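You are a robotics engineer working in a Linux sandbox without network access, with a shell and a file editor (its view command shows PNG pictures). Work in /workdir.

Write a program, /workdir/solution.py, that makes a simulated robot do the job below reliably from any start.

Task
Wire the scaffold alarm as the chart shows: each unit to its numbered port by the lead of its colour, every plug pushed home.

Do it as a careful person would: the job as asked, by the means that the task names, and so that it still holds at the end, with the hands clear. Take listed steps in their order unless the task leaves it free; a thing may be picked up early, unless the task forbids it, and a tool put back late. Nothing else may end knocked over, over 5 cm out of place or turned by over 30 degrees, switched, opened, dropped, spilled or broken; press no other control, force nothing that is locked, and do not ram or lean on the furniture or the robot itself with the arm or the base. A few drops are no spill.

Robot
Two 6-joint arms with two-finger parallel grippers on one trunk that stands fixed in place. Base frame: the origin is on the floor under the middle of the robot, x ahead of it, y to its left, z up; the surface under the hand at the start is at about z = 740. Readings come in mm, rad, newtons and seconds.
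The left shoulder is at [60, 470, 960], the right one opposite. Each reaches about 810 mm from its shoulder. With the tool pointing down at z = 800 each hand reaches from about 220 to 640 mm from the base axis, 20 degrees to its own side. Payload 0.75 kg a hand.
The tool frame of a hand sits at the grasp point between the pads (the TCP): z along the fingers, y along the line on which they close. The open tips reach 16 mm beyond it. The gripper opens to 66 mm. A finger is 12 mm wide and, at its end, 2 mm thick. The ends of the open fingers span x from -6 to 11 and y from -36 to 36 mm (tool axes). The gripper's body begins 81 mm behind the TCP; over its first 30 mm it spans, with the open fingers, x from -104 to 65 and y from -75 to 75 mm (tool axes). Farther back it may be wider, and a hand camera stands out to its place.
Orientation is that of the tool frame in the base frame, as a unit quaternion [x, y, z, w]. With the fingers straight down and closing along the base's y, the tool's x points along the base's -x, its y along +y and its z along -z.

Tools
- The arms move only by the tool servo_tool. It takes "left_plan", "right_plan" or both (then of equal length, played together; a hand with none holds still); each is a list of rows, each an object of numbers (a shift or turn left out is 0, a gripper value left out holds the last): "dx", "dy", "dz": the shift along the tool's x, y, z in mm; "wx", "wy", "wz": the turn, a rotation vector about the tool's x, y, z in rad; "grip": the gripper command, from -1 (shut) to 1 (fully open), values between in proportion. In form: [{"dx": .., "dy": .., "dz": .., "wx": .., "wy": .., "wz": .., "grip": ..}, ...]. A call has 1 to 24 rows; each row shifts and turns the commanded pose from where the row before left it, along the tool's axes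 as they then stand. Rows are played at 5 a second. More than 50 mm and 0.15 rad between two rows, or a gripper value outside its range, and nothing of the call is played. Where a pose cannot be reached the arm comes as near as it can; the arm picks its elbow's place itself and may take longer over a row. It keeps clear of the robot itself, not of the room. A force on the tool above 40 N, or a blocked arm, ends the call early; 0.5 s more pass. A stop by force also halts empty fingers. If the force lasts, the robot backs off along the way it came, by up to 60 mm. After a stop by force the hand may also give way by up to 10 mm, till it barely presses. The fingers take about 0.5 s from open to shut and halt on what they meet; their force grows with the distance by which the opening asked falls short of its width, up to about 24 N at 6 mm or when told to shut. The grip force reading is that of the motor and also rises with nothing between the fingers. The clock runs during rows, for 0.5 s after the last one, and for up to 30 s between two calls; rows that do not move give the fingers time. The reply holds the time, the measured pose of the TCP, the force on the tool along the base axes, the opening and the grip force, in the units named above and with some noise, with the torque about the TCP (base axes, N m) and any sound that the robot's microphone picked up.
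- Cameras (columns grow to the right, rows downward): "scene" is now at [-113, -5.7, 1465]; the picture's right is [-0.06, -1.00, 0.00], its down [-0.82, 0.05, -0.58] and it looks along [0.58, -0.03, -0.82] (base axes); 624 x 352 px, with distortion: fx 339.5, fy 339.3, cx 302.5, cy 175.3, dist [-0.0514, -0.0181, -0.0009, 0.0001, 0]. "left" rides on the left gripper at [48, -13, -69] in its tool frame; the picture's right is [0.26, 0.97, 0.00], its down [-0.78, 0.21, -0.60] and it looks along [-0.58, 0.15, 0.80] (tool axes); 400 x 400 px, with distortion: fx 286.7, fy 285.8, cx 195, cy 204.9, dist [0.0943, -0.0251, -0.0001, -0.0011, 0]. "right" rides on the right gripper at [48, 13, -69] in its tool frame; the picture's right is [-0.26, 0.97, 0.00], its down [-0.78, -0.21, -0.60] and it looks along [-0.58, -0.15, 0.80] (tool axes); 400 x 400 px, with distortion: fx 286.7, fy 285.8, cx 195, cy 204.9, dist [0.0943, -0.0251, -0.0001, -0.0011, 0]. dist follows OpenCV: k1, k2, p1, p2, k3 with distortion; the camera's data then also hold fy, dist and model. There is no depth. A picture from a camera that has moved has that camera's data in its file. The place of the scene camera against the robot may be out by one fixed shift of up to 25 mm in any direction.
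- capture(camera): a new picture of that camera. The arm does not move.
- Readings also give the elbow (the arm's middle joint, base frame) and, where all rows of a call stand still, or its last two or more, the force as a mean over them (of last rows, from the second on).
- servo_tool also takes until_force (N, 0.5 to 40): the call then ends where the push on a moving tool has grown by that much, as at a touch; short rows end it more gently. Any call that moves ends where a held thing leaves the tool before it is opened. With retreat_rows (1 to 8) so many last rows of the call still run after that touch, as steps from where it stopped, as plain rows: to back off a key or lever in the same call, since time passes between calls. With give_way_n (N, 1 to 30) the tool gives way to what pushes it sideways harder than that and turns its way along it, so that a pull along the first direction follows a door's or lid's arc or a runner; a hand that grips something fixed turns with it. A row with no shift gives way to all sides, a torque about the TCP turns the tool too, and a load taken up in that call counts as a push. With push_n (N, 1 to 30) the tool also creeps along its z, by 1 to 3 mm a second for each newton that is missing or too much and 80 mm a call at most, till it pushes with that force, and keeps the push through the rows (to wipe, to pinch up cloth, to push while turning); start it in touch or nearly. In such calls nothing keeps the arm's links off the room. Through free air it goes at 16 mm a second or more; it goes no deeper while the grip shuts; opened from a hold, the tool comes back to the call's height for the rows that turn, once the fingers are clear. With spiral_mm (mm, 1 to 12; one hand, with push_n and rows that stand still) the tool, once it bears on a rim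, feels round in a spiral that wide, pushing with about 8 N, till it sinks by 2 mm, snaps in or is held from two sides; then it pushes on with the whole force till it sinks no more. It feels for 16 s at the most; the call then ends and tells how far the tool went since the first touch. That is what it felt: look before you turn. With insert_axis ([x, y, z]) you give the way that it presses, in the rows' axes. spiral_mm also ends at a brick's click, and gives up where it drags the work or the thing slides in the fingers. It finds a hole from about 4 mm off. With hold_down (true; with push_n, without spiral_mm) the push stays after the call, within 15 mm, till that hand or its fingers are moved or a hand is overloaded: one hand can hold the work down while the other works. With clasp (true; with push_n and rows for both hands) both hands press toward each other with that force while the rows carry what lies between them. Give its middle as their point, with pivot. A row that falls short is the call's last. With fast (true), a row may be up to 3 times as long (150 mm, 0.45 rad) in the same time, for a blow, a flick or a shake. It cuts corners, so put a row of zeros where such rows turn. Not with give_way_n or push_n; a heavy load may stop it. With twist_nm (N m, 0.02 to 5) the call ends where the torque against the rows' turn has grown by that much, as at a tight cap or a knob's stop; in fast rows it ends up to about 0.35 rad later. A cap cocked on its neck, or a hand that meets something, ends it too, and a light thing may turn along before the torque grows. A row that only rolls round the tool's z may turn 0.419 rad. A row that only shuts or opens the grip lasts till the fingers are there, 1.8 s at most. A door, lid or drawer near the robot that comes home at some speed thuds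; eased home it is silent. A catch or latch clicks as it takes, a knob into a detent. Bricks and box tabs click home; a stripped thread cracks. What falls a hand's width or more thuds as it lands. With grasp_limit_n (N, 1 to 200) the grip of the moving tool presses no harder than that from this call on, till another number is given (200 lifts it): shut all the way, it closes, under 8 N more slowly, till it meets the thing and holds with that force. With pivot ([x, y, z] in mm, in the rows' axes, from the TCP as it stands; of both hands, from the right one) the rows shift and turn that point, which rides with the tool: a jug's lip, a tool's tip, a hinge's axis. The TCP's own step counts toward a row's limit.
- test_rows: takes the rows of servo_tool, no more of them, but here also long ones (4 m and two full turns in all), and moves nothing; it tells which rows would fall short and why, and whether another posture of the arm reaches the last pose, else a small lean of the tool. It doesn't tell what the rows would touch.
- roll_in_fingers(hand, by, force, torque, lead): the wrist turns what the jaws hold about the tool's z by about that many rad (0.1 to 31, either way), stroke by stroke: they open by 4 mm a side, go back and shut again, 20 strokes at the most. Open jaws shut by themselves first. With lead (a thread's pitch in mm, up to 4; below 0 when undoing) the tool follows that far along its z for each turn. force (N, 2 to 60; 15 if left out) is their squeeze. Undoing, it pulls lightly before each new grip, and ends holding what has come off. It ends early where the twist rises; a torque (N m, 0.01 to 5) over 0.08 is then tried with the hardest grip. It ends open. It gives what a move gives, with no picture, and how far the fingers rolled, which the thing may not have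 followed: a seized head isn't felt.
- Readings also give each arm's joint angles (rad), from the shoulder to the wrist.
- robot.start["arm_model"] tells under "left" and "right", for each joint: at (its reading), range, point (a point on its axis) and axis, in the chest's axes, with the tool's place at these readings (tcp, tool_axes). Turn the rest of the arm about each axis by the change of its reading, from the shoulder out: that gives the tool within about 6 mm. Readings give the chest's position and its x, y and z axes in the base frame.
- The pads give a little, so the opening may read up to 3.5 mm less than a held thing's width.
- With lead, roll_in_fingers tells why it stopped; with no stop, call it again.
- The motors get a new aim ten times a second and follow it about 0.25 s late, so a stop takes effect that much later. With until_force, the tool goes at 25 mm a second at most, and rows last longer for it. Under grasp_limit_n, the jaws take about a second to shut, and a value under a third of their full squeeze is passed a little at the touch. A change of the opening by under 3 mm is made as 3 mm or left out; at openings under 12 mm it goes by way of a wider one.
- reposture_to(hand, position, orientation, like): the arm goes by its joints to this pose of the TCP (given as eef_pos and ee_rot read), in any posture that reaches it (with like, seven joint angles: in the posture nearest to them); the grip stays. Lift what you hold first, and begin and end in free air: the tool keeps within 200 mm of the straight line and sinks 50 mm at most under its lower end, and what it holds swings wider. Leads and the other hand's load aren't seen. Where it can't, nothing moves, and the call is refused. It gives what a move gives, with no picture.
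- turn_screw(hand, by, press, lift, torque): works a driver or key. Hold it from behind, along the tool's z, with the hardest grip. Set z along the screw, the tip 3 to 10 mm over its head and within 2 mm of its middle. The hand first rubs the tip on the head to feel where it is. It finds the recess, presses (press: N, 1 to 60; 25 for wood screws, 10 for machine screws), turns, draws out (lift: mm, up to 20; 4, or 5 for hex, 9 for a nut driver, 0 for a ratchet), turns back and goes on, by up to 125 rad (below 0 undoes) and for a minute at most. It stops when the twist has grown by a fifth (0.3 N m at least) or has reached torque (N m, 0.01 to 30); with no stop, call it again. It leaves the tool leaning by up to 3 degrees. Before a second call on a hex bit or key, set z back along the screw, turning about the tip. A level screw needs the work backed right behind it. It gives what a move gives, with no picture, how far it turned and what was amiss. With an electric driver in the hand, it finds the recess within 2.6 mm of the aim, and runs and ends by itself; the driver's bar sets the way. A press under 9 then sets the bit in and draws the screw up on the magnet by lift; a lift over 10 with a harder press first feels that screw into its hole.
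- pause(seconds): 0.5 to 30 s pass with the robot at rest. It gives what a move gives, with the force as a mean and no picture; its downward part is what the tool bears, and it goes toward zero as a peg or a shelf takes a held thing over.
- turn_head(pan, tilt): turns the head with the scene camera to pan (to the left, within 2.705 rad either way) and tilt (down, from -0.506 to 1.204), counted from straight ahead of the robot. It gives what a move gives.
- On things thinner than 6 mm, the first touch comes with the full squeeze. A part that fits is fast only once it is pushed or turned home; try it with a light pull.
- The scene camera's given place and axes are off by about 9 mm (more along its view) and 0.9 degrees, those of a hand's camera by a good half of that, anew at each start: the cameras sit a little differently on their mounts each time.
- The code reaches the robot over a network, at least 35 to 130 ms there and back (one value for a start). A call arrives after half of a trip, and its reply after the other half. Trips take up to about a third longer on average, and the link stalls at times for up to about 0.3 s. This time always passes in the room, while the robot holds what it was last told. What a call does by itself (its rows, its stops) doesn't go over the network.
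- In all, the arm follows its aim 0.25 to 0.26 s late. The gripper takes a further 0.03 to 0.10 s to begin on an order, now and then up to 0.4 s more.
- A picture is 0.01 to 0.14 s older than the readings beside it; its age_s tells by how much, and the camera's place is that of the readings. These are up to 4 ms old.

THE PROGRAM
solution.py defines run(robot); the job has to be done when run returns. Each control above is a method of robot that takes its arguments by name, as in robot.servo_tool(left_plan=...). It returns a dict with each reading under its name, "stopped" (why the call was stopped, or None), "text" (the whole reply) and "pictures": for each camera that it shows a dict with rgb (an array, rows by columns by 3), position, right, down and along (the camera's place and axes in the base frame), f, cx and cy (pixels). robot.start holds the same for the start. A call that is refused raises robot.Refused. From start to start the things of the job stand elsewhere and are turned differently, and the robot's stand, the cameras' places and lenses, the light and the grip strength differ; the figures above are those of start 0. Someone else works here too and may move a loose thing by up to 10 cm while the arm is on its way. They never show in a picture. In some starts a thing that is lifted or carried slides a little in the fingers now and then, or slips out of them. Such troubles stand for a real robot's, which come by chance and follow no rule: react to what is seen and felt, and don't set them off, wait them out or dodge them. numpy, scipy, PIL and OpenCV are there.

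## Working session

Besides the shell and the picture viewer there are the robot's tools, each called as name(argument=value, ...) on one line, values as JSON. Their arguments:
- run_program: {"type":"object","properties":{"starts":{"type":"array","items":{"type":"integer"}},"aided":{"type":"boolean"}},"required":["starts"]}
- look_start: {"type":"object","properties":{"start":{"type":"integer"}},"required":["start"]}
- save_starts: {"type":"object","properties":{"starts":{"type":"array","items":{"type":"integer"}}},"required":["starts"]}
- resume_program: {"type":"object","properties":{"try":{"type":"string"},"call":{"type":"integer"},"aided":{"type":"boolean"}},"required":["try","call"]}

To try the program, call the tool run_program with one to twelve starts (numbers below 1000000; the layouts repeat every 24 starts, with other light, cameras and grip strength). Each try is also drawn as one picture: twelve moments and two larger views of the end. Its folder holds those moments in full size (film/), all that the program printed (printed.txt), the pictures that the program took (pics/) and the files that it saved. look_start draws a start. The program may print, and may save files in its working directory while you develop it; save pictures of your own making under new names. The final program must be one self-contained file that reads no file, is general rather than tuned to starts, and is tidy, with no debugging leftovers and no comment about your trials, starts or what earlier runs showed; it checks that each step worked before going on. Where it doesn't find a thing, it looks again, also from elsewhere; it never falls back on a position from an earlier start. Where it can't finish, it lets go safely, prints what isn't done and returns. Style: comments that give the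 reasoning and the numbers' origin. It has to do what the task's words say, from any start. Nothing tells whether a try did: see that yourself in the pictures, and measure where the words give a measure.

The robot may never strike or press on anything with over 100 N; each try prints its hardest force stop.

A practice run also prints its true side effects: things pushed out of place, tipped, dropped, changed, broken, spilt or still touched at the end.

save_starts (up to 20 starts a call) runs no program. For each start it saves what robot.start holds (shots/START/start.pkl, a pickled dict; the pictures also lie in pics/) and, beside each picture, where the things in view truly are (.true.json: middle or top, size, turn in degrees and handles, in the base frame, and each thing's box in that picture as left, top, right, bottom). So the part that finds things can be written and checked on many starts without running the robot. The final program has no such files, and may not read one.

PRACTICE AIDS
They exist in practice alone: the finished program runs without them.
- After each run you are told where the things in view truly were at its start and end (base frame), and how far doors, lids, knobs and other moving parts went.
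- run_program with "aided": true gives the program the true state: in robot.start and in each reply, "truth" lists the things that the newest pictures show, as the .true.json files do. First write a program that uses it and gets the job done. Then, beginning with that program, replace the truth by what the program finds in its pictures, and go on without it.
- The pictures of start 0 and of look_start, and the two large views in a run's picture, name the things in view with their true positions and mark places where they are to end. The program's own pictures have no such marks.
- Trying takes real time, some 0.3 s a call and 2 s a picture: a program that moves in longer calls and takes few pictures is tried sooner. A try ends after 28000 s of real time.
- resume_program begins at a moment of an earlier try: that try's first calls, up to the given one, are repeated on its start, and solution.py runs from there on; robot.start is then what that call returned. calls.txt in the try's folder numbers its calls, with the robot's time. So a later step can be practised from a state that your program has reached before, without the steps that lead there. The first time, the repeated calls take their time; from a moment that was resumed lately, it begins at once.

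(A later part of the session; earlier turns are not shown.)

View /workdir/m1.png

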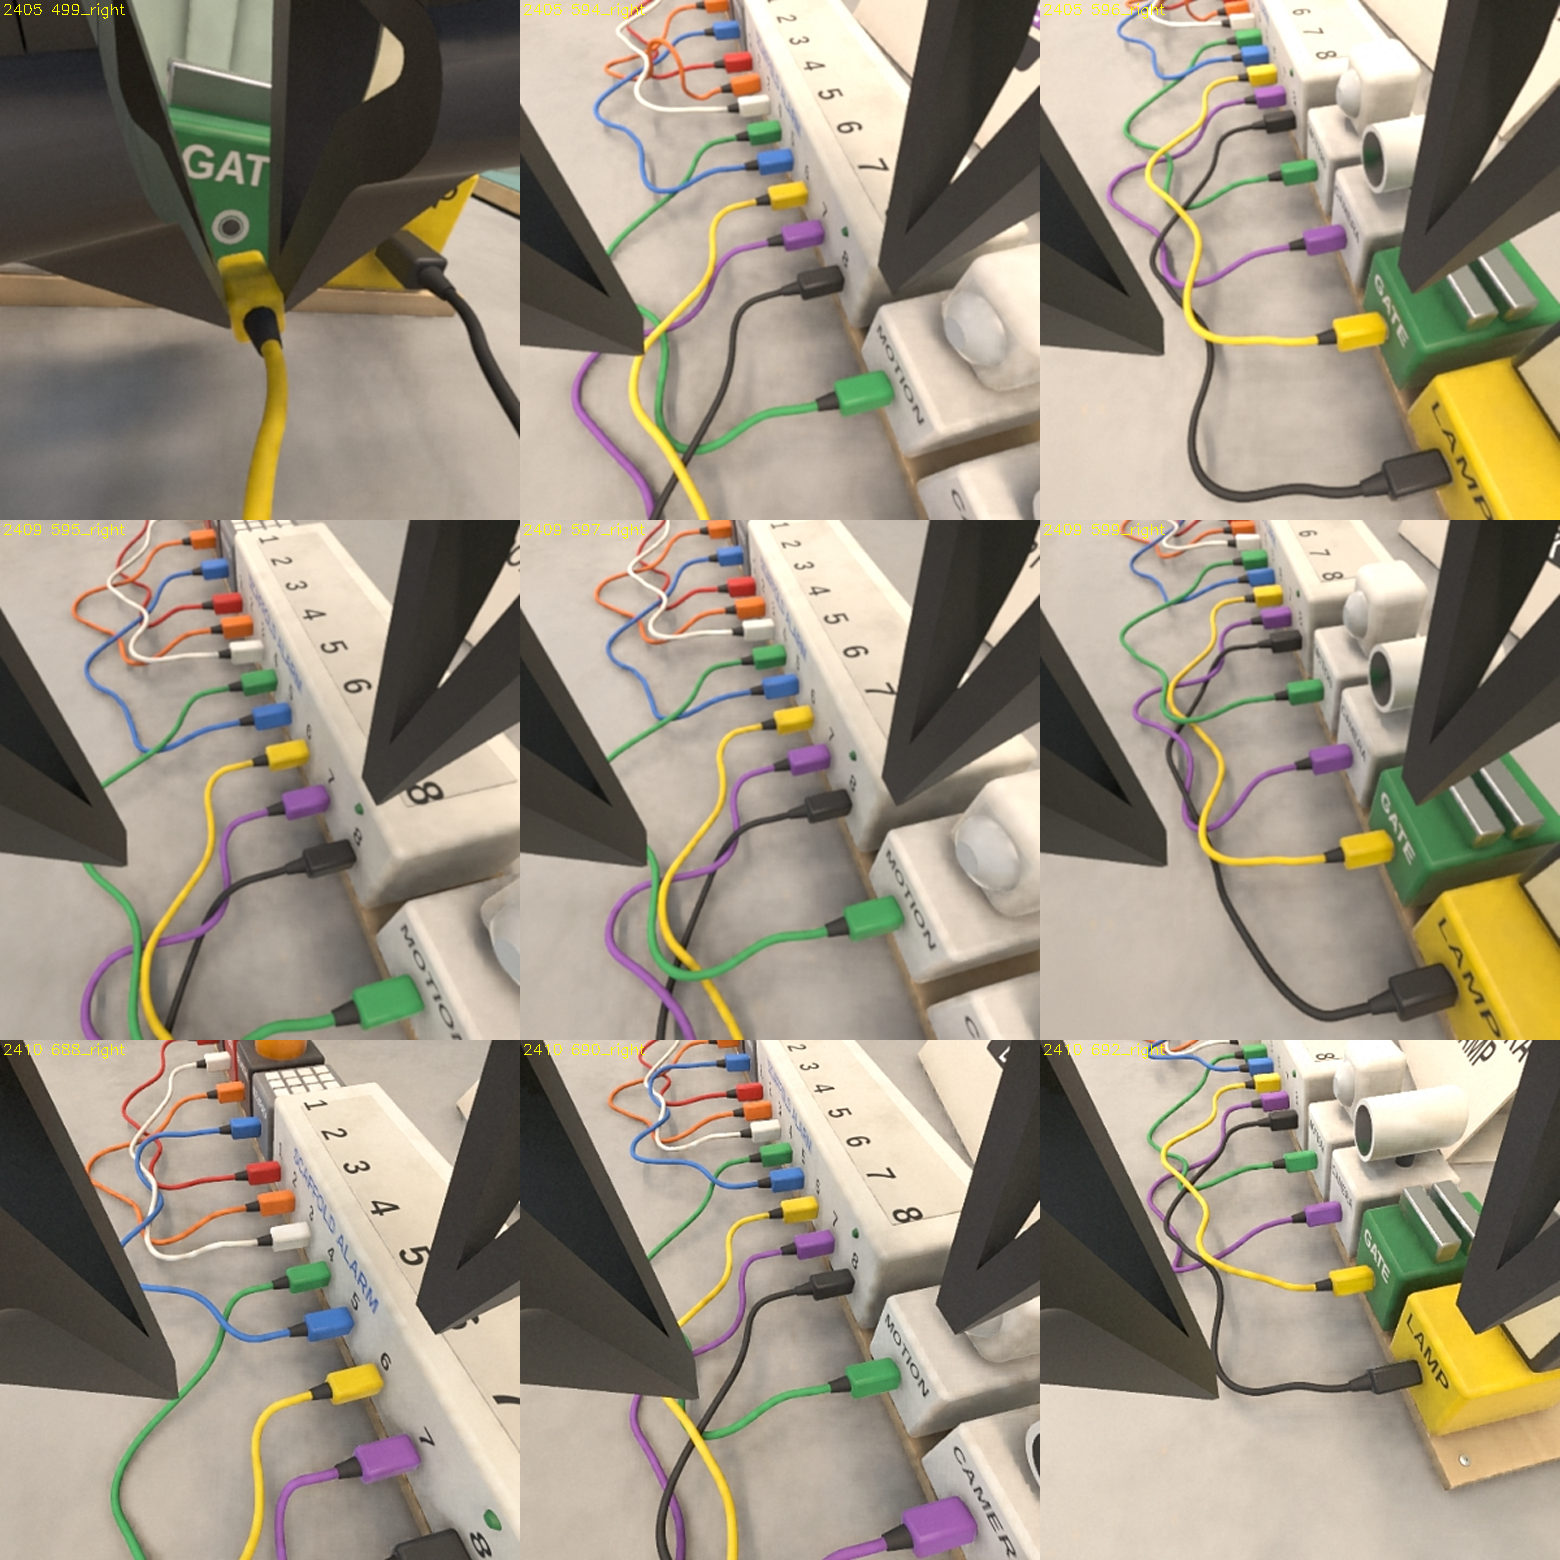

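View /workdir/m2.png

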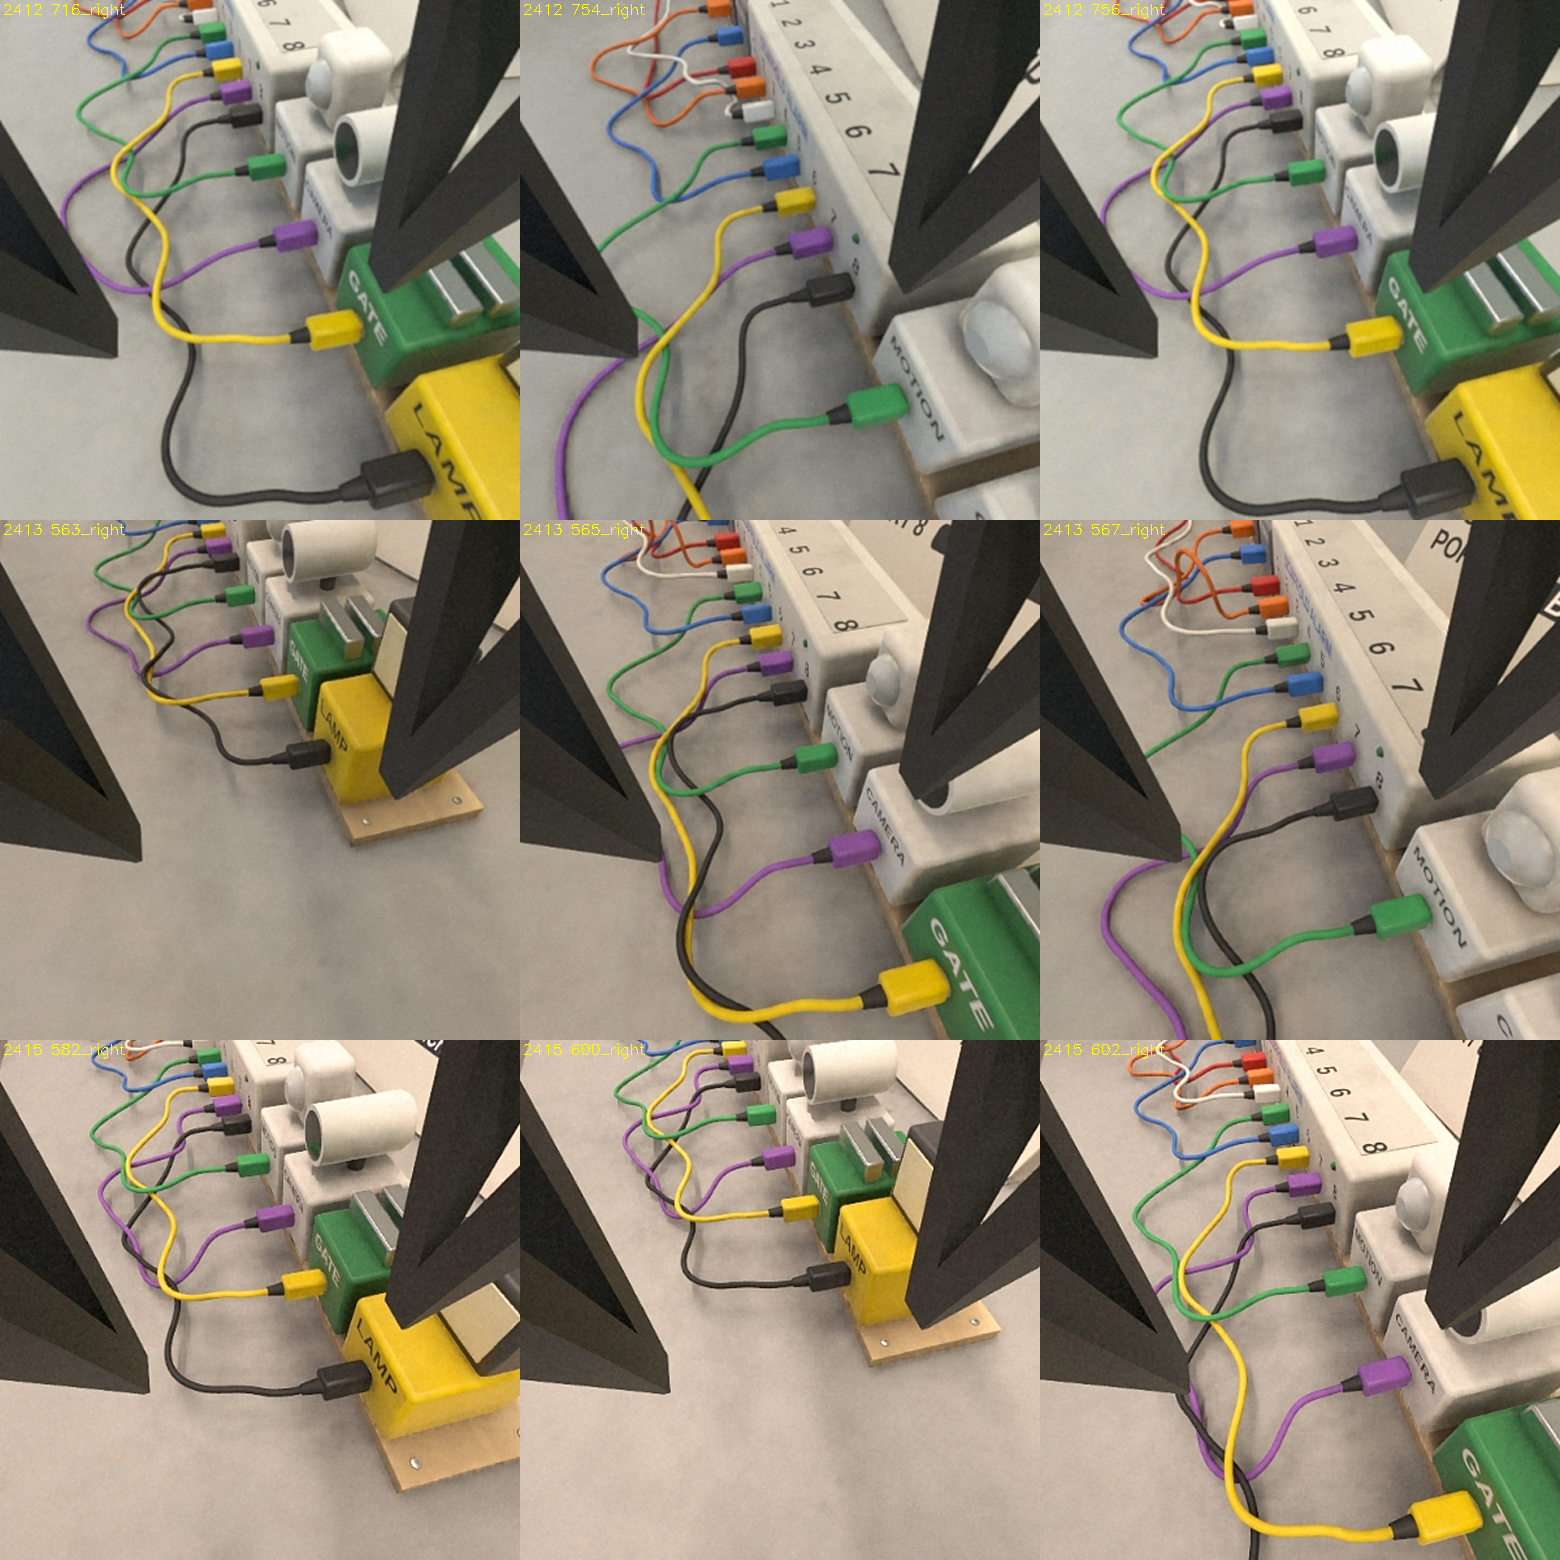

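View /workdir/m3.png

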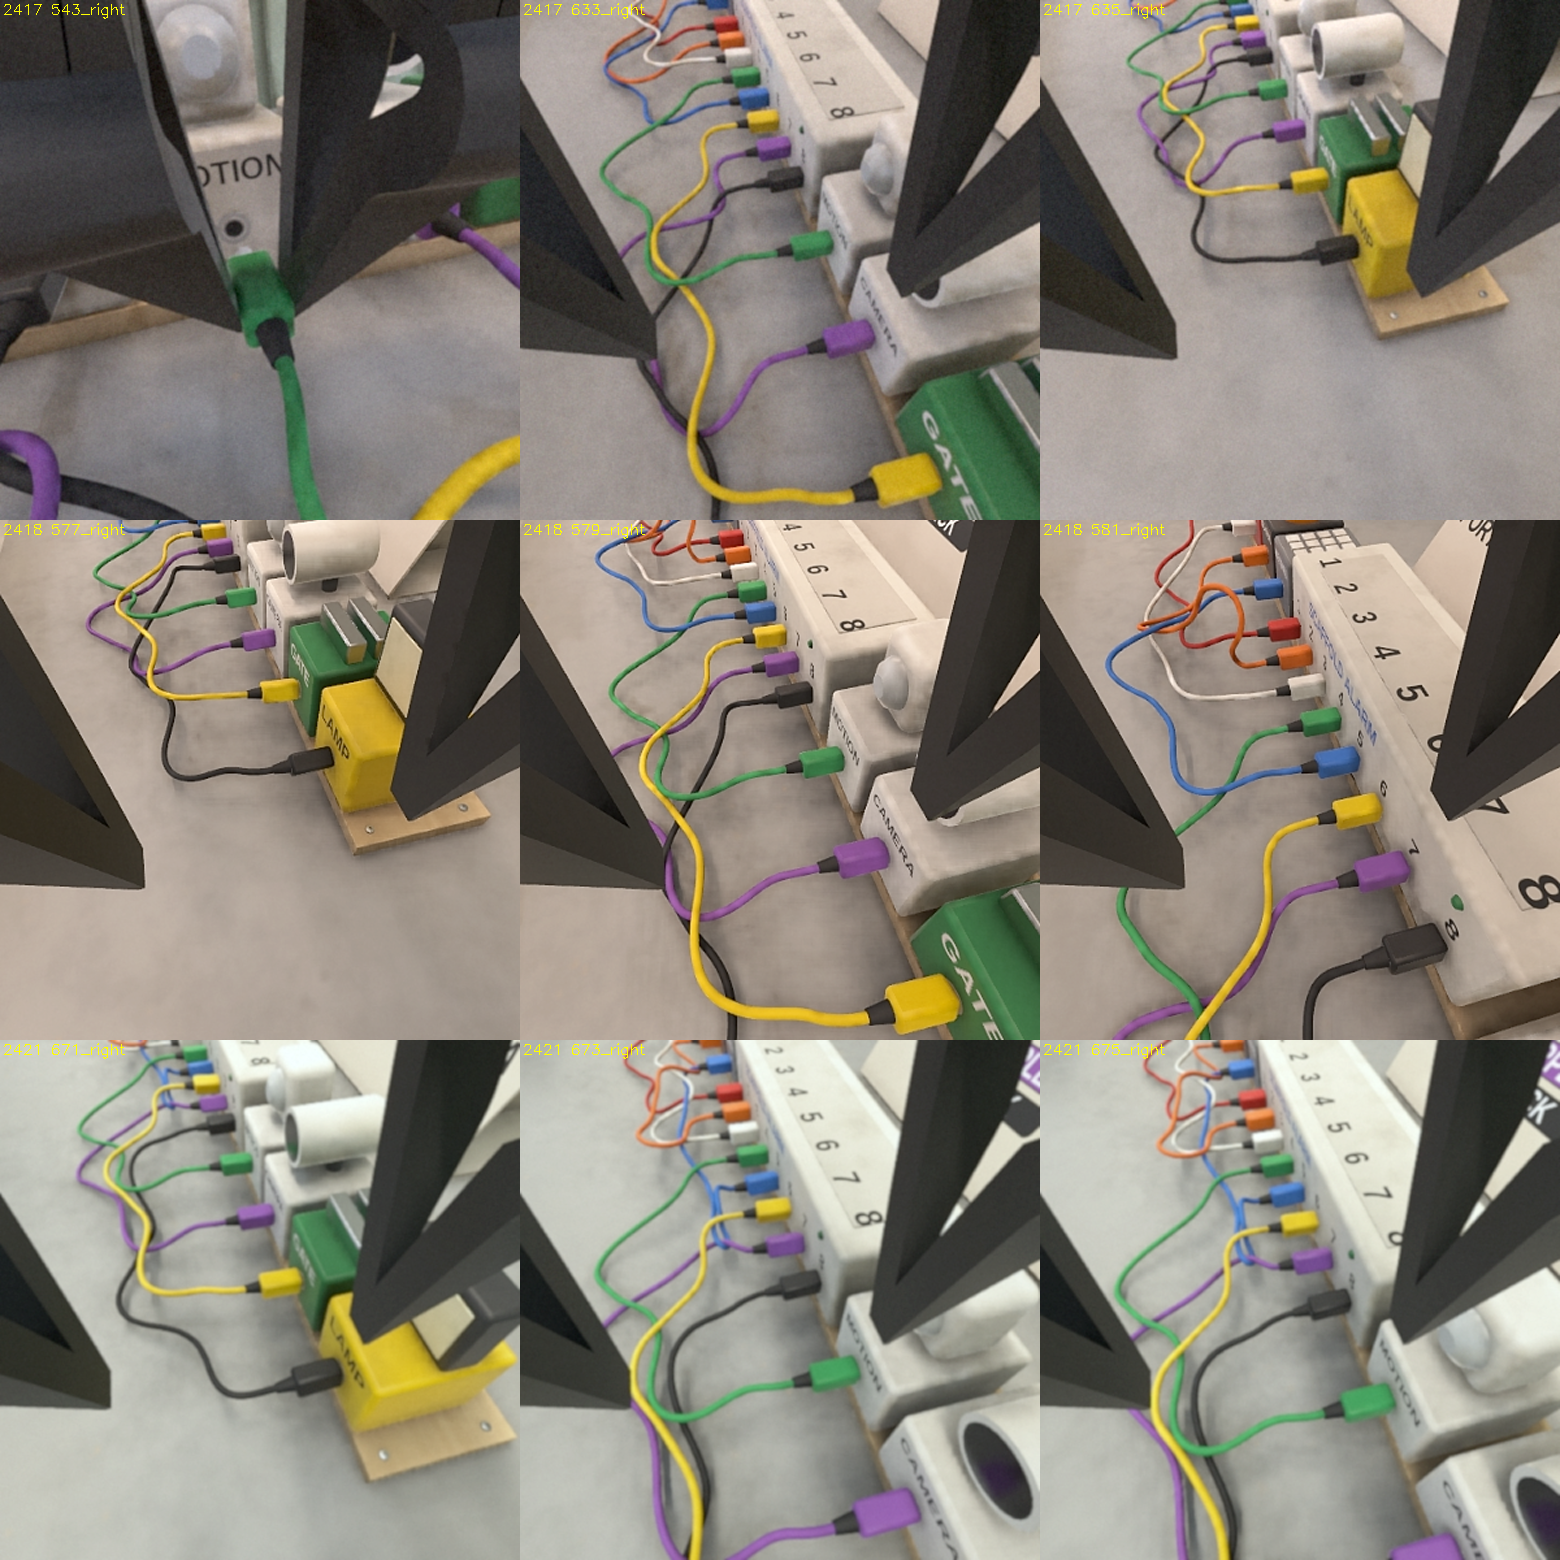

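```bash
cd /workdir && tail -62 runs/038_start2401/calls.txt | cut -c1-200; grep -n "stop" runs/038_start2401/calls.txt | cut -c1-200
```

```text
594 979.3 s servo_tool
595 979.3 s capture
596 981.0 s servo_tool
597 981.1 s capture
598 983.0 s servo_tool
599 983.0 s capture
600 986.6 s servo_tool
601 986.7 s capture
602 990.1 s servo_tool
603 990.2 s capture
604 995.5 s servo_tool
605 995.5 s capture
606 997.5 s servo_tool
607 997.6 s capture
608 1001.2 s servo_tool
609 1001.3 s capture
610 1004.6 s servo_tool
611 1004.7 s capture
612 1008.5 s servo_tool
613 1013.4 s servo_tool
614 1013.5 s capture
615 1016.3 s servo_tool
616 1016.4 s capture
617 1021.7 s servo_tool
618 1026.3 s servo_tool
619 1027.6 s servo_tool
620 1029.2 s servo_tool
621 1030.4 s servo_tool
622 1031.3 s servo_tool
623 1032.3 s servo_tool
624 1033.7 s servo_tool
625 1035.6 s servo_tool
626 1037.6 s servo_tool
627 1039.6 s servo_tool
628 1040.5 s servo_tool
629 1041.9 s servo_tool
630 1044.3 s servo_tool
631 1049.8 s servo_tool
632 1050.5 s servo_tool
633 1050.6 s capture
634 1052.3 s servo_tool
635 1052.3 s capture
636 1055.6 s servo_tool
637 1055.6 s capture
638 1057.7 s servo_tool
639 1057.8 s capture
640 1059.5 s servo_tool
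641 1059.5 s capture
642 1061.5 s servo_tool
643 1061.5 s capture
644 1064.9 s servo_tool
645 1065.0 s capture
646 1068.5 s servo_tool
647 1068.5 s capture
648 1072.1 s servo_tool
649 1077.0 s servo_tool
650 1077.1 s capture
651 1079.1 s servo_tool
652 1079.1 s capture
653 1082.0 s servo_tool
654 1082.0 s capture
655 1087.5 s servo_tool
```

```bash
cd /workdir && sed -n 255,425p src/g_job.py
```

```text
        ways = [(piece, way_to_drag(arm, self.bench, piece, spot)) for piece in pieces for arm in self.arms]
        for _ in range(3):
            # Some chance in the choice keeps a later go from being the same as this one.
            piece, way = min(ways, key=lambda choice: choice[1].cost + 0.5 * RNG.random(), default=(None, None))
            if not (way and np.isfinite(way.cost)):
                break
            print('DRAG', piece.colour, spot.round(), len(pieces), piece.place.round(), round(np.degrees(piece.yaw)), way.arm.name, round(way.cost, 2), np.degrees(way.grasp[3:]).round(), 'to', way.rest[:2].round(), round(np.degrees(way.rest[3])))  #dbg
            self.travel(way.arm, hover_poses(way.grasp[None])[0], WAY_OPENING)
            way.arm.look()  #dbg
            self.line_up(way.arm, piece, way.grasp, CORD_OPENING)
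            self.lower(way.arm, piece, way.grasp, (8, 3, -1, -4))
            way.arm.grip(0.0)
            print('   cord', way.arm.opening); way.arm.look()  #dbg
            if CORD_HOLD < way.arm.opening < WIDEST_HOLD:
                return piece, way
            self.release(way.arm, 0 * X)
            ways = [choice for choice in ways if np.linalg.norm(choice[0].place - piece.place) > 15]
        raise Failed("its cord can't be taken either")

    def drag(self, plug, by_boot):
        """Draw a plug that can't be seen or taken into the open by its cord.  That is looked for round the
        plug's last place and on towards the lead's other end; if it runs over the table's edge, so does the plug."""
        colour, spot = plug.colour, plug.place
        seated = [SOCKETS[end] - 170 * X for end in self.bench.seated.intersection(CHART[colour])]
        places = np.clip([spot, *(seated or [spot - 100 * plug.axes[:, 0]])], [-200, -560, 0], [-60, 560, 0])
        views = [self.survey(place, yaw) for place, yaw in product(places, (-np.pi / 2, 0.0, np.pi / 2))]
        pieces = find_cord([self.bench.plain(view) for view in views if view], colour)
        if self.bench.missing(colour) and any(piece.place[0] < TABLE_EDGE + 15 for piece in pieces):
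            spot = min(pieces, key=lambda piece: piece.place[0]).place - 40 * X
        for seen in self.bench.loose[colour]:
            if np.linalg.norm(seen.place - plug.place) < 60:
                spot, pieces = seen.place, pieces + boot_pieces(seen) * by_boot
        piece, (_, arm, grasp, end) = self.take_cord(pieces, spot)
        for other in self.bench.loose[colour]:
            self.bench.lose(other)
        trailing = unit(spot - end[:3]) * np.linalg.norm(spot - piece.place)
        self.bench.traces[colour].append(Plug(colour, end[:3] + trailing, plug.axes))
        # The hand sets off low, which draws the plug out from under things, and rises to pass over other cords.
        rise = 0.3 * np.linalg.norm((end - grasp)[:2])
        arm.move(shifted(grasp, 15 * Z), shifted(end, rise * Z), shifted(end, 15 * Z), step=15, free=False)
        print('   dragged', arm.opening, arm.force().round()); arm.look()  #dbg
        self.release(arm, 0 * X)

    def pick(self, arm, plug, grasp, view, attempt):
        """Take a plug a little behind its middle, which keeps the fingers off the face.  Where a cord or
        a neighbour is in the way, they come down elsewhere and slide there along the table."""
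        on_table, opening, heading = not plug.hangs(), grasp_opening(grasp[3] - plug.yaw), frame(plug.yaw)[:, 0]
        # After failures other places are liked best, as the picture may not show what is in the way.
        liked = (-3, -6, -27, 0)[attempt % 4]
        along, narrow = landing(arm, self.bench, view, plug, grasp, liked) if on_table else (max(liked, -6), opening)
        print('   landing', along, narrow)  #dbg
        first, down = shifted(grasp, along * heading), shifted(grasp, np.clip(along, -6, 0) * heading)
        self.line_up(arm, plug, first, narrow)
        height = self.lower(arm, plug, first, (8, 3, -1, -4) if on_table else (8, 3, 0))
        if np.any(first != down):
            arm.move(shifted(first, (height + 3) * Z), opening=opening + 3, step=8, free=False)
            arm.move(shifted(down, 5 * Z), step=6, free=False)
            print('   slid in', ((arm.pose() - down)[:3] @ frame(down[3])).round(1), arm.force().round()); arm.look()  #dbg
            height = self.lower(arm, plug, down, (2, -1, -4))
        arm.grip(0.0)
        if arm.opening < 7:
            self.bench.misses.append(plug)
        # Where the tips touch the table, the height that is read for them is the readings' error.
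        error = height if on_table and abs(height) < 3 else 0.0
        print('   width', arm.opening, 'F', arm.force().round())  #dbg
        if arm.opening > CLEAN_HOLD and abs(grasp[5]) < 0.35:
            # A cord beside the plug is caught too: close again above it.
            arm.grip(opening)
            arm.move(shifted(down, 12 * Z), step=8, free=False)
            arm.move(shifted(down, (5 + error) * Z), step=8, free=False)
            arm.grip(0.0)
            print('   width', arm.opening, 'F', arm.force().round())  #dbg
        if not NARROWEST_HOLD < arm.opening < WIDEST_HOLD:
            self.bench.lose(plug)
            raise Failed(f"the fingers didn't close on the {plug.colour} plug")
        self.bench.forget(plug)
        # Closing has centred the plug between the fingers and squared it up with them.
        turned = np.pi * (np.cos(plug.yaw - grasp[3]) < 0)
        place = Plug(plug.colour, plug.place + error * Z, plug.axes).within(*arm.tool()).place * [1, 0, 1]
        self.held = Plug(plug.colour, place, hand_axes(0.0, arm.pose()[4]).T @ frame(turned, perch(plug)))
        if not on_table:
            self.pull(arm)
            arm.move(shifted(arm.pose(), -12 * X), step=8, free=False)
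            return
        # A cord that lies over the plug's nose would be carried along, so the nose is drawn out first.
        nose = plug.place + np.outer(np.arange(0, PIN_TIP, 3), heading) + BODY_HALF[2] * Z
        back = shifted(arm.pose(), 3 * Z - 30 * heading)
        covered = along <= 0 and sample(clutter(view, plug), view.pixels(nose)).max() > 0.5
        if covered and np.isfinite(grasp_costs(arm, self.bench, back[None])[0]):
            width = arm.opening
            arm.move(back, step=10, free=False)
            print('   drawn back', arm.opening); arm.look()  #dbg
            if arm.opening > max(width + 0.5, CLEAN_HOLD):
                self.release(arm, 0 * X)
                raise Failed(f"a cord has got between the fingers and the {plug.colour} plug")
        if arm.opening > SQUARE_HOLD:
            # Held across its corners, it may roll square once it is off the table.
            arm.move(shifted(arm.pose(), 10 * Z), step=8, free=False)
            print('   lifted', arm.opening)  #dbg

    def check_held(self, arm):
        if arm.opening < NARROWEST_HOLD:
            raise Failed(f"the {self.held.colour} plug has slipped out")

    def pin_pose(self, socket, angles, depth, aside=(0, 0)):
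        """The pose with this tilt and roll that puts the held plug's pin that deep in socket."""
        axes = hand_axes(0.0, *angles)
        return np.r_[SOCKETS[socket] + np.r_[depth, aside] - axes @ (self.held.pin() - GRIP_POINT), 0.0, angles]

    def pin_place(self, arm, socket):
        return self.held.on(*arm.tool()).pin() - SOCKETS[socket]

    def slant(self, tilt):
        """How far the held plug's nose is up when the hand has this tilt."""
        return tilt - np.arctan2(self.held.axes[2, 0], -self.held.axes[0, 0])

    def pin_angles(self, arm, socket):
        """The tilt and roll for pushing the held plug into socket: level, if the row leaves room for that."""
        slants = np.radians([0, -2, 2, -4, 4, -7, 7, -10, 10, -14, 14])
        tilts = slants - self.slant(0.0)
        # The fingers may come 2.5 mm nearer to the face than was planned, when the hold was still unknown.
        rolls, costs = insert_options(arm, self.bench, socket, tilts, self.held.place + 2.5 * self.held.axes[:, 0])
        costs += np.abs(slants) / 0.05
        behind, _, above = (GRIP_POINT - self.held.place) @ self.held.axes * [-1, 1, 1]
        if not (np.isfinite(costs.min()) and behind < 14 and above < 10 and arm.opening < SQUARE_HOLD):
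            raise Failed(f"the {self.held.colour} plug sits badly in the fingers")
        return tilts[costs.argmin()], rolls[costs.argmin()]

    def work(self, arm, pose, lag, force, rocking):
        """Push or pull the held plug along the sockets' axis, rocking it meanwhile."""
        forces = force * X + rocking * ROCKING @ frame(0.0, 0.0, pose[5]).T
        try:
            arm.press(pose, lag, self.held.place, forces if rocking else forces[:1])
        except Failed:
            # With the joints' friction in the reading, a firm push may end at the robot's 40 N.
            self.check_held(arm)
        print('   work', force, rocking, self.held.on(*arm.tool()).pin().round(1), arm.force().round(), arm.sounds, (arm.reply["stopped"] or "")[:7])  #dbg

    def learn_from_touch(self, arm, socket):
        """The pin is on the face.  A picture tells a plug's direction much better than its distance,
        so what is believed of the held one is moved along the line of sight till it agrees."""
        sight = self.held.place - arm.mount[0]
        self.held = self.held.on(sight * (0.7 - self.pin_place(arm, socket)[0]) / (arm.tool()[1] @ sight)[0], np.eye(3))

    def push(self, arm, socket, angles, aside, most):
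        """Lead the pin to the socket and push it along its axis, up to the given force, till it snaps.
        Gives "home", "jammed", "missed", "misjudged" if the face is met much too early or too late, or
        "slid" if the hand moves across it, which a pin in the hole allows by 2.5 mm at most."""
        # Coming on in even steps keeps each joint on one side of its play.
        for _ in range(3):
            for depth in (-12, -6, -2):
                arm.move(self.pin_pose(socket, angles, depth, aside), step=8, free=depth < -3)
            print('   near', aside, self.pin_place(arm, socket).round(1), 'slant', round(np.degrees(self.slant(angles[0]))))  #dbg
            near = self.pin_place(arm, socket)
            if np.linalg.norm(near[1:] - aside) > 8:
                raise Hindered(f"something holds the hand off {socket}")
            if np.linalg.norm(near[1:] - aside) < 1.7 or near[0] < -4.5:
                break
        lag = arm.joints_for(self.pin_pose(socket, angles, -2, aside)[None])[0] - arm.aim
        arm.heard("snap")
        outcome, places, leeway = "jammed", [], 3.3 + PIN_TIP * abs(self.slant(angles[0]))
        for depth, force, rocking in (step for step in PUSHES if step[1] <= most):
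            self.work(arm, self.pin_pose(socket, angles, depth, aside), lag, force, rocking)
            if "snap" in arm.sounds:
                if not arm.reply["stopped"]:
                    self.work(arm, self.pin_pose(socket, angles, PIN_LENGTH, aside), lag, min(force, 22), 0)
                break
            places.append(self.pin_place(arm, socket))
            gain = places[-1] - places[0]
            # In the hole the first three steps gain 2 to 5 mm, on the face next to nothing.
            if len(places) == 3 and (gain[0] < 1.3 or places[-1][0] > PIN_LENGTH - 0.5):
```

```bash
cd /workdir && cat src/b_arm.py
```

```text
# ---------------------------------------------------------------------------------------------
# The arms.  A pose is six numbers: the place of the grip point, and the hand's yaw, tilt and roll.

# The middle of the patch on which the fingertips hold a plug, in tool axes.
GRIP_POINT = np.array([2.5, 0.0, 9.0])


def tool_of(poses):
    """The TCP's place and the tool axes that belong to poses."""
    axes = hand_axes(poses[..., 3], poses[..., 4], poses[..., 5])
    return poses[..., :3] - axes @ GRIP_POINT, axes


def shifted(pose, shift):
    return pose + np.r_[shift, 0, 0, 0]


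def spin(axis, a, b):
    """The angle about axis that turns a towards b."""
    return np.arctan2(np.cross(a, b) @ axis, (a * b).sum(-1) - (a @ axis) * (b @ axis))


class Chain:
    """The kinematics of one arm, in the base frame."""

    # The readings list seven joints; the third is a blank.
    USED = [0, 1, 3, 4, 5, 6]

    def __init__(self, model, chest):
        self.at = np.array(model["at"])[self.USED]
        self.range = np.array(model["range"])[self.USED]
        self.points = np.array(model["point"])[self.USED] + chest
        self.axes = np.array(model["axis"])[self.USED]
        self.axes /= np.linalg.norm(self.axes, axis=1, keepdims=True)
        self.tool = np.array(model["tcp"]) + chest, Rotation.from_matrix(np.transpose(model["tool_axes"])).as_matrix()

    def forward(self, joints):
        """The TCP's place, the tool axes, and the 6 x 6 Jacobian (shift, then turn)."""
        turned, shift = np.eye(3), np.zeros(3)
        axes, points = np.empty((2, 6, 3))
        for i, angle in enumerate(joints - self.at):
            axes[i], points[i] = turned @ self.axes[i], turned @ self.points[i] + shift
            turned = turned @ turn(self.axes[i] * angle)
            shift = points[i] - turned @ self.points[i]
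        place = turned @ self.tool[0] + shift
        return place, turned @ self.tool[1], np.vstack([np.cross(axes, place - points).T, axes.T])

    def inverse(self, places, axes):
        """Joint angles for n tool poses, with the elbow up and the wrist bent down.  The last three
        axes meet in a point, which settles the first three.  Out of reach, the elbow is straight."""
        def joint(i, angles):
            return Rotation.from_rotvec(np.outer(angles, self.axes[i]))

        a = self.axes
        shoulder, elbow, wrist = self.points[[1, 2, 4]]
        upper, fore = shoulder - elbow, wrist - elbow
        whole = Rotation.from_matrix(axes @ self.tool[1].T)
        target = places - whole.apply(self.tool[0] - wrist) - shoulder
        cosine = (upper @ upper + fore @ fore - (target ** 2).sum(1)) / (2 * np.linalg.norm(upper) * np.linalg.norm(fore))
        inner, bend = spin(a[2], upper, fore), spin(a[4], a[3], a[5])
        q0 = spin(a[0], wrist - shoulder, target)
        q2 = np.sign(inner) * np.arccos(np.clip(cosine, -1, 1)) - inner
        q1 = spin(a[1], joint(2, q2).apply(fore) - upper, joint(0, -q0).apply(target))
        rest = (joint(0, q0) * joint(1, q1) * joint(2, q2)).inv() * whole
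        straight = np.clip(rest.apply(a[5]) @ a[3], -1, 1)
        q4 = np.sign(bend) * np.arccos(straight) - bend
        q3 = spin(a[3], joint(4, q4).apply(a[5]), rest.apply(a[5]))
        q5 = spin(a[5], a[4], ((joint(3, q3) * joint(4, q4)).inv() * rest).apply(a[4]))
        joints = wrap(self.at + np.column_stack([q0, q1, q2, q3, q4, q5]))
        # The two rolling joints share the hand's twist.  It is that twist which stays within half a
        # turn; the last joint may then be past its stop, and mustn't seem to be back in range.
        shared = joints[:, 3] * straight
        joints[:, 5] = wrap(joints[:, 5] + shared) - shared
        return joints


class Arm:
    """Moves one hand in the site frame, allowing for the calibration and for the joints' play."""

    # Of each joint, in N m per rad, from the give of the arm under a push.
    STIFFNESS = np.array([140.0, 200.0, 300.0, 110.0, 190.0, 60.0])

    def __init__(self, robot, index, calibration):
        self.robot, self.index, self.calibration = robot, index, calibration
        self.name, self.side = (("left", 1), ("right", -1))[index]
        self.chain = Chain(robot.start["arm_model"][self.name], np.array(robot.start["chest position"]))
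        self.sounds, self.astray = "", False
        self.read(robot.start)
        self.aim = self.joints.copy()
        place, axes = self.read_tool()
        view = View(robot.start["pictures"][self.name])
        self.mount = (view.place - place) @ axes, Rotation.from_matrix(axes.T @ view.axes).as_matrix()
        # Friction leaves a joint short of its aim: by the first row when it rose, by the second
        # when it fell.  These are first guesses; every free move updates them.
        self.lags = np.array([[-3, -12, -6, 0, -6, -6], [2, 24, 9, 7, 2, 1]]) / 1000

    def read_tool(self):
        place, orientation = self.reply[self.name + "_eef_pos"], self.reply[self.name + "_ee_rot"]
        return np.array(place), Rotation.from_quat(orientation).as_matrix()

    def read(self, reply):
        """Take in a reply.  Joint angles are rounded to 1 mrad, so the tool's pose refines them."""
        self.reply = reply
        self.sounds += str(reply.get("heard") or "")
        self.opening = reply[self.name + "_gripper_width"]
        joints = np.array(reply[self.name + "_joint angles"])[Chain.USED]
        place, axes, jacobian = self.chain.forward(joints)
        read_place, read_axes = self.read_tool()
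        rates = np.vstack([np.eye(6) / 0.0006, jacobian[:3] / 0.15, jacobian[3:] / 0.001])
        misses = np.r_[np.zeros(6), (read_place - place) / 0.15, turn_of(read_axes @ axes.T) / 0.001]
        self.joints = joints + np.linalg.lstsq(rates, misses, rcond=None)[0]

    def heard(self, sound):
        """Whether that sound came since the last asking."""
        came, self.sounds = sound in self.sounds, self.sounds.replace(sound, "")
        return came

    def force(self):
        return np.array(self.reply[self.name + "_contact_force"]) @ self.calibration.site()[1]

    def tool(self, joints=None):
        """Where the TCP and the tool axes truly are, in the site frame."""
        origin, site = self.calibration.site()
        place, axes, _ = self.chain.forward((self.joints if joints is None else joints) + self.calibration.of(self)[0])
        return (place - origin) @ site, site.T @ axes

    def pose(self):
        place, axes = self.tool()
        return self.unwound(np.r_[place + axes @ GRIP_POINT, hand_angles(axes)])

    def from_shoulder(self, poses):
        origin, site = self.calibration.site()
        return poses[..., :2] - ((self.chain.points[1] - origin) @ site)[:2]

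    def mirrored(self, pose):
        """This hand's counterpart of a pose that is given for the left one."""
        return np.multiply(pose, [1, self.side] * 3)

    def unwound(self, poses):
        """Poses with their yaw within half a turn of the arm's own heading, as the wrist needs it."""
        way = self.from_shoulder(poses)
        heading = np.arctan2(way[..., 1], way[..., 0])
        poses = np.array(poses, float)
        poses[..., 3] = heading + wrap(poses[..., 3] - heading)
        return poses

    def joints_for(self, poses):
        """What the joints have to read at each of n poses."""
        origin, site = self.calibration.site()
        places, axes = tool_of(poses)
        return self.chain.inverse(places @ site.T + origin, site @ axes) - self.calibration.of(self)[0]

    def strain(self, poses):
        """For each of n poses: 0 where the arm is at ease and 1 at the edge of what it does well: a
        joint near its stop, the elbow nearly straight (at 0.2 rad) or the wrist (at 0)."""
        joints = self.joints_for(poses)
        to_stop = np.minimum(joints - self.chain.range[:, 0], self.chain.range[:, 1] - joints).min(1)
        strains = [(0.35 - to_stop) / 0.25, (1.0 - joints[:, 2]) / 0.42, (0.7 - joints[:, 4]) / 0.42]
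        return np.max(strains, axis=0, initial=0)

    def effort(self, poses):
        strain = self.strain(poses)
        return np.where(strain > 1, np.inf, strain ** 2)

    def easiest(self, pose, shifts, tilts, rolls):
        """The least strained of the poses that lie by one of these shifts to the arm's own side, tilts
        and rolls from the given one; small changes are preferred.  None if all are out of reach."""
        changes = grid([0], shifts, [0], [0], tilts, rolls) * [1, self.side, 1, 1, 1, -self.side]
        poses = pose + changes
        costs = self.effort(poses) + ((changes / [1, 150, 1, 1, 0.7, 0.9]) ** 2).sum(1)
        return poses[costs.argmin()] if np.isfinite(costs.min()) else None

    def camera_on(self, place, axes):
        """The camera's place and axes on a tool that has these."""
        _, shift, twist = self.calibration.of(self)
        return place + axes @ (self.mount[0] + shift), axes @ turn(twist) @ self.mount[1]

    def look(self, margin=1.5):
        view = View(self.robot.capture(camera=self.name)["pictures"][self.name])
        self.place_view(view)
        view.mask_fingers(*self.tool(), self.opening, margin)
        return view

    def place_view(self, view):
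        view.place, view.axes = self.camera_on(*self.tool())

    def rows_to(self, aims, longest=48.0, widest=0.145):
        """Rows that lead the commanded pose through these joint aims, one each if the limits allow."""
        rows = []
        place, axes, _ = self.chain.forward(self.aim)
        for aim in aims:
            next_place, next_axes, _ = self.chain.forward(aim)
            shift, twist = next_place - place, turn_of(axes.T @ next_axes)
            parts = int(max(np.linalg.norm(shift) / longest, np.linalg.norm(twist) / widest)) + 1
            for part in range(parts):
                step = np.r_[shift @ axes @ turn(twist * part / parts), twist] / parts
                rows.append(dict(zip(("dx", "dy", "dz", "wx", "wy", "wz"), step.tolist())))
            place, axes = next_place, next_axes
        return rows

    def may_go(self, pose):
        """Whether the robot, which keeps clear of its own body, would let the hand go to a pose nearby."""
        rows = self.rows_to(self.joints_for(pose[None]), 1000.0, 1.0)
        return "fall short" not in self.robot.test_rows(**{self.name + "_plan": rows})["text"]

    def play(self, aims, opening=None):
        rows = self.rows_to(aims)
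        if opening is not None:
            rows[0]["grip"] = opening / 33.0 - 1
        self.aim = np.array(aims[-1])
        for first in range(0, len(rows), 24):
            self.read(self.robot.servo_tool(**{self.name + "_plan": rows[first:first + 24]}))
            if self.reply["stopped"]:
                # After a stop the robot aims so that the hand stays where it is, without pressing.
                self.aim = self.slack_aim()
                raise Hindered(self.reply["stopped"])

    def route(self, poses, step):
        """Poses, at most step mm and 0.12 rad apart, that ease from each given one to the next."""
        start, parts = self.pose(), []
        for goal in self.unwound(np.array(poses)):
            change = goal - start
            count = int(1.57 * max(np.linalg.norm(change[:3]) / step, np.linalg.norm(change[3:]) / 0.12)) + 2
            parts.append(start + np.outer(1 - np.cos(np.pi * np.arange(1, count + 1) / count), change) / 2)
            start = goal
        return np.vstack(parts)

    def lags_at(self, pose):
        """The shoulder's friction grows with its load: by 6.5 mrad for each 100 mm of reach."""
        lags = self.lags.copy()
        lags[1, 1] += 6.5e-5 * (np.linalg.norm(self.from_shoulder(pose)) - 440)
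        return lags

    def slack_aim(self):
        """The aim that puts each joint in the middle of its play."""
        return self.joints - self.lags_at(self.pose()).mean(0)

    def move(self, *poses, step=36.0, opening=None, free=True):
        """Go through poses, aiming each joint past its goal by its lag.  Not free: it may touch."""
        before = last = self.joints
        lag, way, aims = self.joints - self.aim, np.zeros(6), []
        route = self.route(poses, step)
        goals = self.joints_for(route)
        if np.abs(np.diff(np.vstack([before, goals]), axis=0)).max() > 1.2:
            self.astray = True
            raise Failed(f"the {self.name} wrist would have to flip over")
        for pose, joints in zip(route, goals):
            moving = np.abs(joints - last) > 0.001
            way, last = np.where(moving, np.sign(joints - last), way), np.where(moving, joints, last)
            rising, falling = self.lags_at(pose)
            aims.append(joints - np.where(way > 0, rising, np.where(way < 0, falling, lag)))
        self.play(aims, opening)
        if free:
            # Allowing for the play leaves 2 to 6 mm; much more means that the arm was held back.
            miss = np.linalg.norm(self.pose()[:3] - poses[-1][:3])
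            if miss > 30:
                self.astray = True
                self.reset_aim()
                raise Hindered(f"the {self.name} hand did not get where it was sent")
            way = way * (np.abs(self.joints - before) > 0.0015) * (miss < 20)
            # One reading is noisy, and mostly it is the middle of the play that drifts, not its width.
            surprise = (self.joints - self.aim - np.where(way > 0, rising, falling)) * np.abs(way)
            self.lags += 0.4 * surprise * np.where([way > 0, way < 0], 1.0, 0.9)

    def press(self, pose, lag, point, forces):
        """Go to pose and push at a point of the tool with these forces in turn.  Each joint is aimed
        past its place by what a force bends it, for a soft arm merely sent ahead would push aslant."""
        joints = self.joints_for(pose[None])[0]
        _, axes, jacobian = self.chain.forward(joints + self.calibration.of(self)[0])
        forces = forces @ self.calibration.site()[1].T
        torques = np.hstack([forces, np.cross(axes @ point, forces)]) @ jacobian / 1000
        self.play(joints - lag + torques / self.STIFFNESS)

    def reset_aim(self):
        """Command the pose that the hand has, whatever was commanded before."""
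        readings = {key: self.reply[f"{self.name}_{name}"]
                    for key, name in (("position", "eef_pos"), ("orientation", "ee_rot"), ("like", "joint angles"))}
        try:
            self.read(self.robot.reposture_to(hand=self.name, **readings))
            self.aim = self.joints.copy()
        except self.robot.Refused:
            self.relax()

    def start_over(self, pose):
        """Lift the hand by 100 mm and go to pose by the joints, from whatever posture the arm has."""
        self.reset_aim()
        up = dict(zip(("dx", "dy", "dz"), (25 * self.read_tool()[1][2]).tolist()))
        self.read(self.robot.servo_tool(**{self.name + "_plan": [up] * 4}))
        joints = self.joints_for(pose[None])[0]
        place, axes, _ = self.chain.forward(joints)
        try:
            self.read(self.robot.reposture_to(hand=self.name, position=place.tolist(), like=np.insert(joints, 2, 0).tolist(),
                                              orientation=Rotation.from_matrix(axes).as_quat().tolist()))
        except self.robot.Refused as refusal:
            self.reset_aim()
            raise Failed(f"the {self.name} arm can't get back into its posture: {refusal}")
        self.aim, self.astray = joints, False

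    def relax(self):
        """Stop pressing."""
        self.play([self.slack_aim()] * 2)

    def grip(self, opening):
        self.play([self.aim] * 3, opening)
```

```bash
cd /workdir && ls runs/038_start2401/pics | grep png | tr '\n' ' '; python3 dev/mont.py m1.png 8 0.6 $(ls runs/038_start2401/pics/*_left.png | tail -48); sed -n '/^def seated_box/,$p' src/d_plugs.py | head -80
```

```text
000_left.png 000_right.png 000_scene.png 005_scene.png 007_left.png 010_left.png 012_left.png 015_left.png 017_left.png 020_left.png 022_left.png 025_left.png 028_left.png 031_left.png 034_left.png 038_right.png 041_right.png 043_right.png 046_right.png 048_right.png 051_right.png 053_right.png 056_right.png 059_right.png 062_right.png 064_right.png 068_right.png 081_right.png 098_right.png 101_right.png 114_right.png 132_left.png 144_left.png 162_left.png 164_left.png 175_left.png 194_right.png 206_right.png 223_right.png 226_right.png 237_right.png 255_left.png 266_left.png 283_left.png 286_left.png 304_left.png 321_left.png 338_left.png 341_left.png 346_right.png 358_right.png 374_right.png 378_left.png 395_left.png 404_left.png 422_left.png 434_left.png 449_left.png 451_left.png 464_left.png 482_right.png 493_right.png 515_right.png 517_right.png 529_right.png 547_left.png 559_left.png 575_left.png 577_left.png 589_left.png 605_left.png 607_left.png 609_left.png 611_left.png 613_left.png 615_left.png 617_left.png 619_left.png 622_right.png 624_right.png 642_left.png 644_left.png 646_left.png 648_left.png 650_left.png 652_left.png 654_left.png 656_left.png 658_left.png 660_left.png 662_left.png 665_left.png 668_right.png 670_right.png 687_left.png 689_left.png 691_left.png 694_left.png 696_left.png 698_left.png 700_left.png 702_left.png 705_right.png 707_right.png 709_right.png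 def seated_box(socket):
    return [SOCKETS[socket] + [BOOT_END - BODY_HALF[0], -7.5, -7.5], SOCKETS[socket] + [0, 7.5, 7.5]]


def see_socket(view, socket):
    """The plug of the right colour that best explains the picture at a socket, home or part way
    out; None if the picture doesn't show that place well."""
    if view.shows(corners(seated_box(socket))) < 0.7 or np.linalg.norm(view.place - SOCKETS[socket]) > 350:
        return None
    colour = next(colour for colour, sockets in CHART.items() if socket in sockets)

    def placed(values):
        # The farther out it hangs, the more it can sway and droop about the socket's mouth.
        sway = values[:, 4:] * np.clip(-values[:, :1] / 6 - 0.4, 0, 1)
        axes = frame(sway[:, 0], sway[:, 1]) @ frame(0.0, 0.0, values[:, 3])
        return SOCKETS[socket] + values[:, :3] * [0, 1, 1] + axes[:, :, 0] * (values[:, :1] - BODY_HALF[0]), axes

    def score(values):
        likeness = plug_likeness(view, colour, *placed(values))
        return likeness - values ** 2 @ [0, 0.01, 0.01, 0, 0.3, 0.3] - 0.003 * np.abs(values[:, 0])

    rolls = np.arange(-0.75, 0.8, 0.15)
    tries = np.vstack([grid(np.arange(-8, 2, 1.0), [-1, 0, 1], [0], rolls, [0], [0]),
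                       grid([-8, -6], [0], [0], rolls, [-0.25, 0, 0.25], [0, 0.25])])
    places, axes = placed(climb(score, tries[score(tries).argmax()], [1, 0.7, 0.7, 0.12, 0.1, 0.1], 6, 150)[0][None])
    return Plug(colour, places[0], axes[0], plug_likeness(view, colour, places, axes)[0])


def face_gap(plug):
    """The lamp's bright yellow bleeds into its black plug, which therefore seems 0.8 mm farther out."""
    return -plug.place[0] - BODY_HALF[0] - 0.8 * (abs(plug.place[1] - UNIT_Y["LAMP"]) < UNIT_HALF)


def socket_gaps(view, sockets):
    """For those of the sockets that show, the plug in each and its gap at the face.  A view is out by
    up to 1.5 mm as a whole, so a gap is counted from the level of the other plugs in it."""
    plugs = {socket: plug for socket in sockets if (plug := see_socket(view, socket))}
    sights = {}
    for socket, plug in plugs.items():
        level = [face_gap(other) for other in plugs.values() if other is not plug and other.likeness > CLEAR_LIKENESS]
        sights[socket] = plug, face_gap(plug) - np.median(level + [0.0] * (len(level) < 2))
    return sights
```

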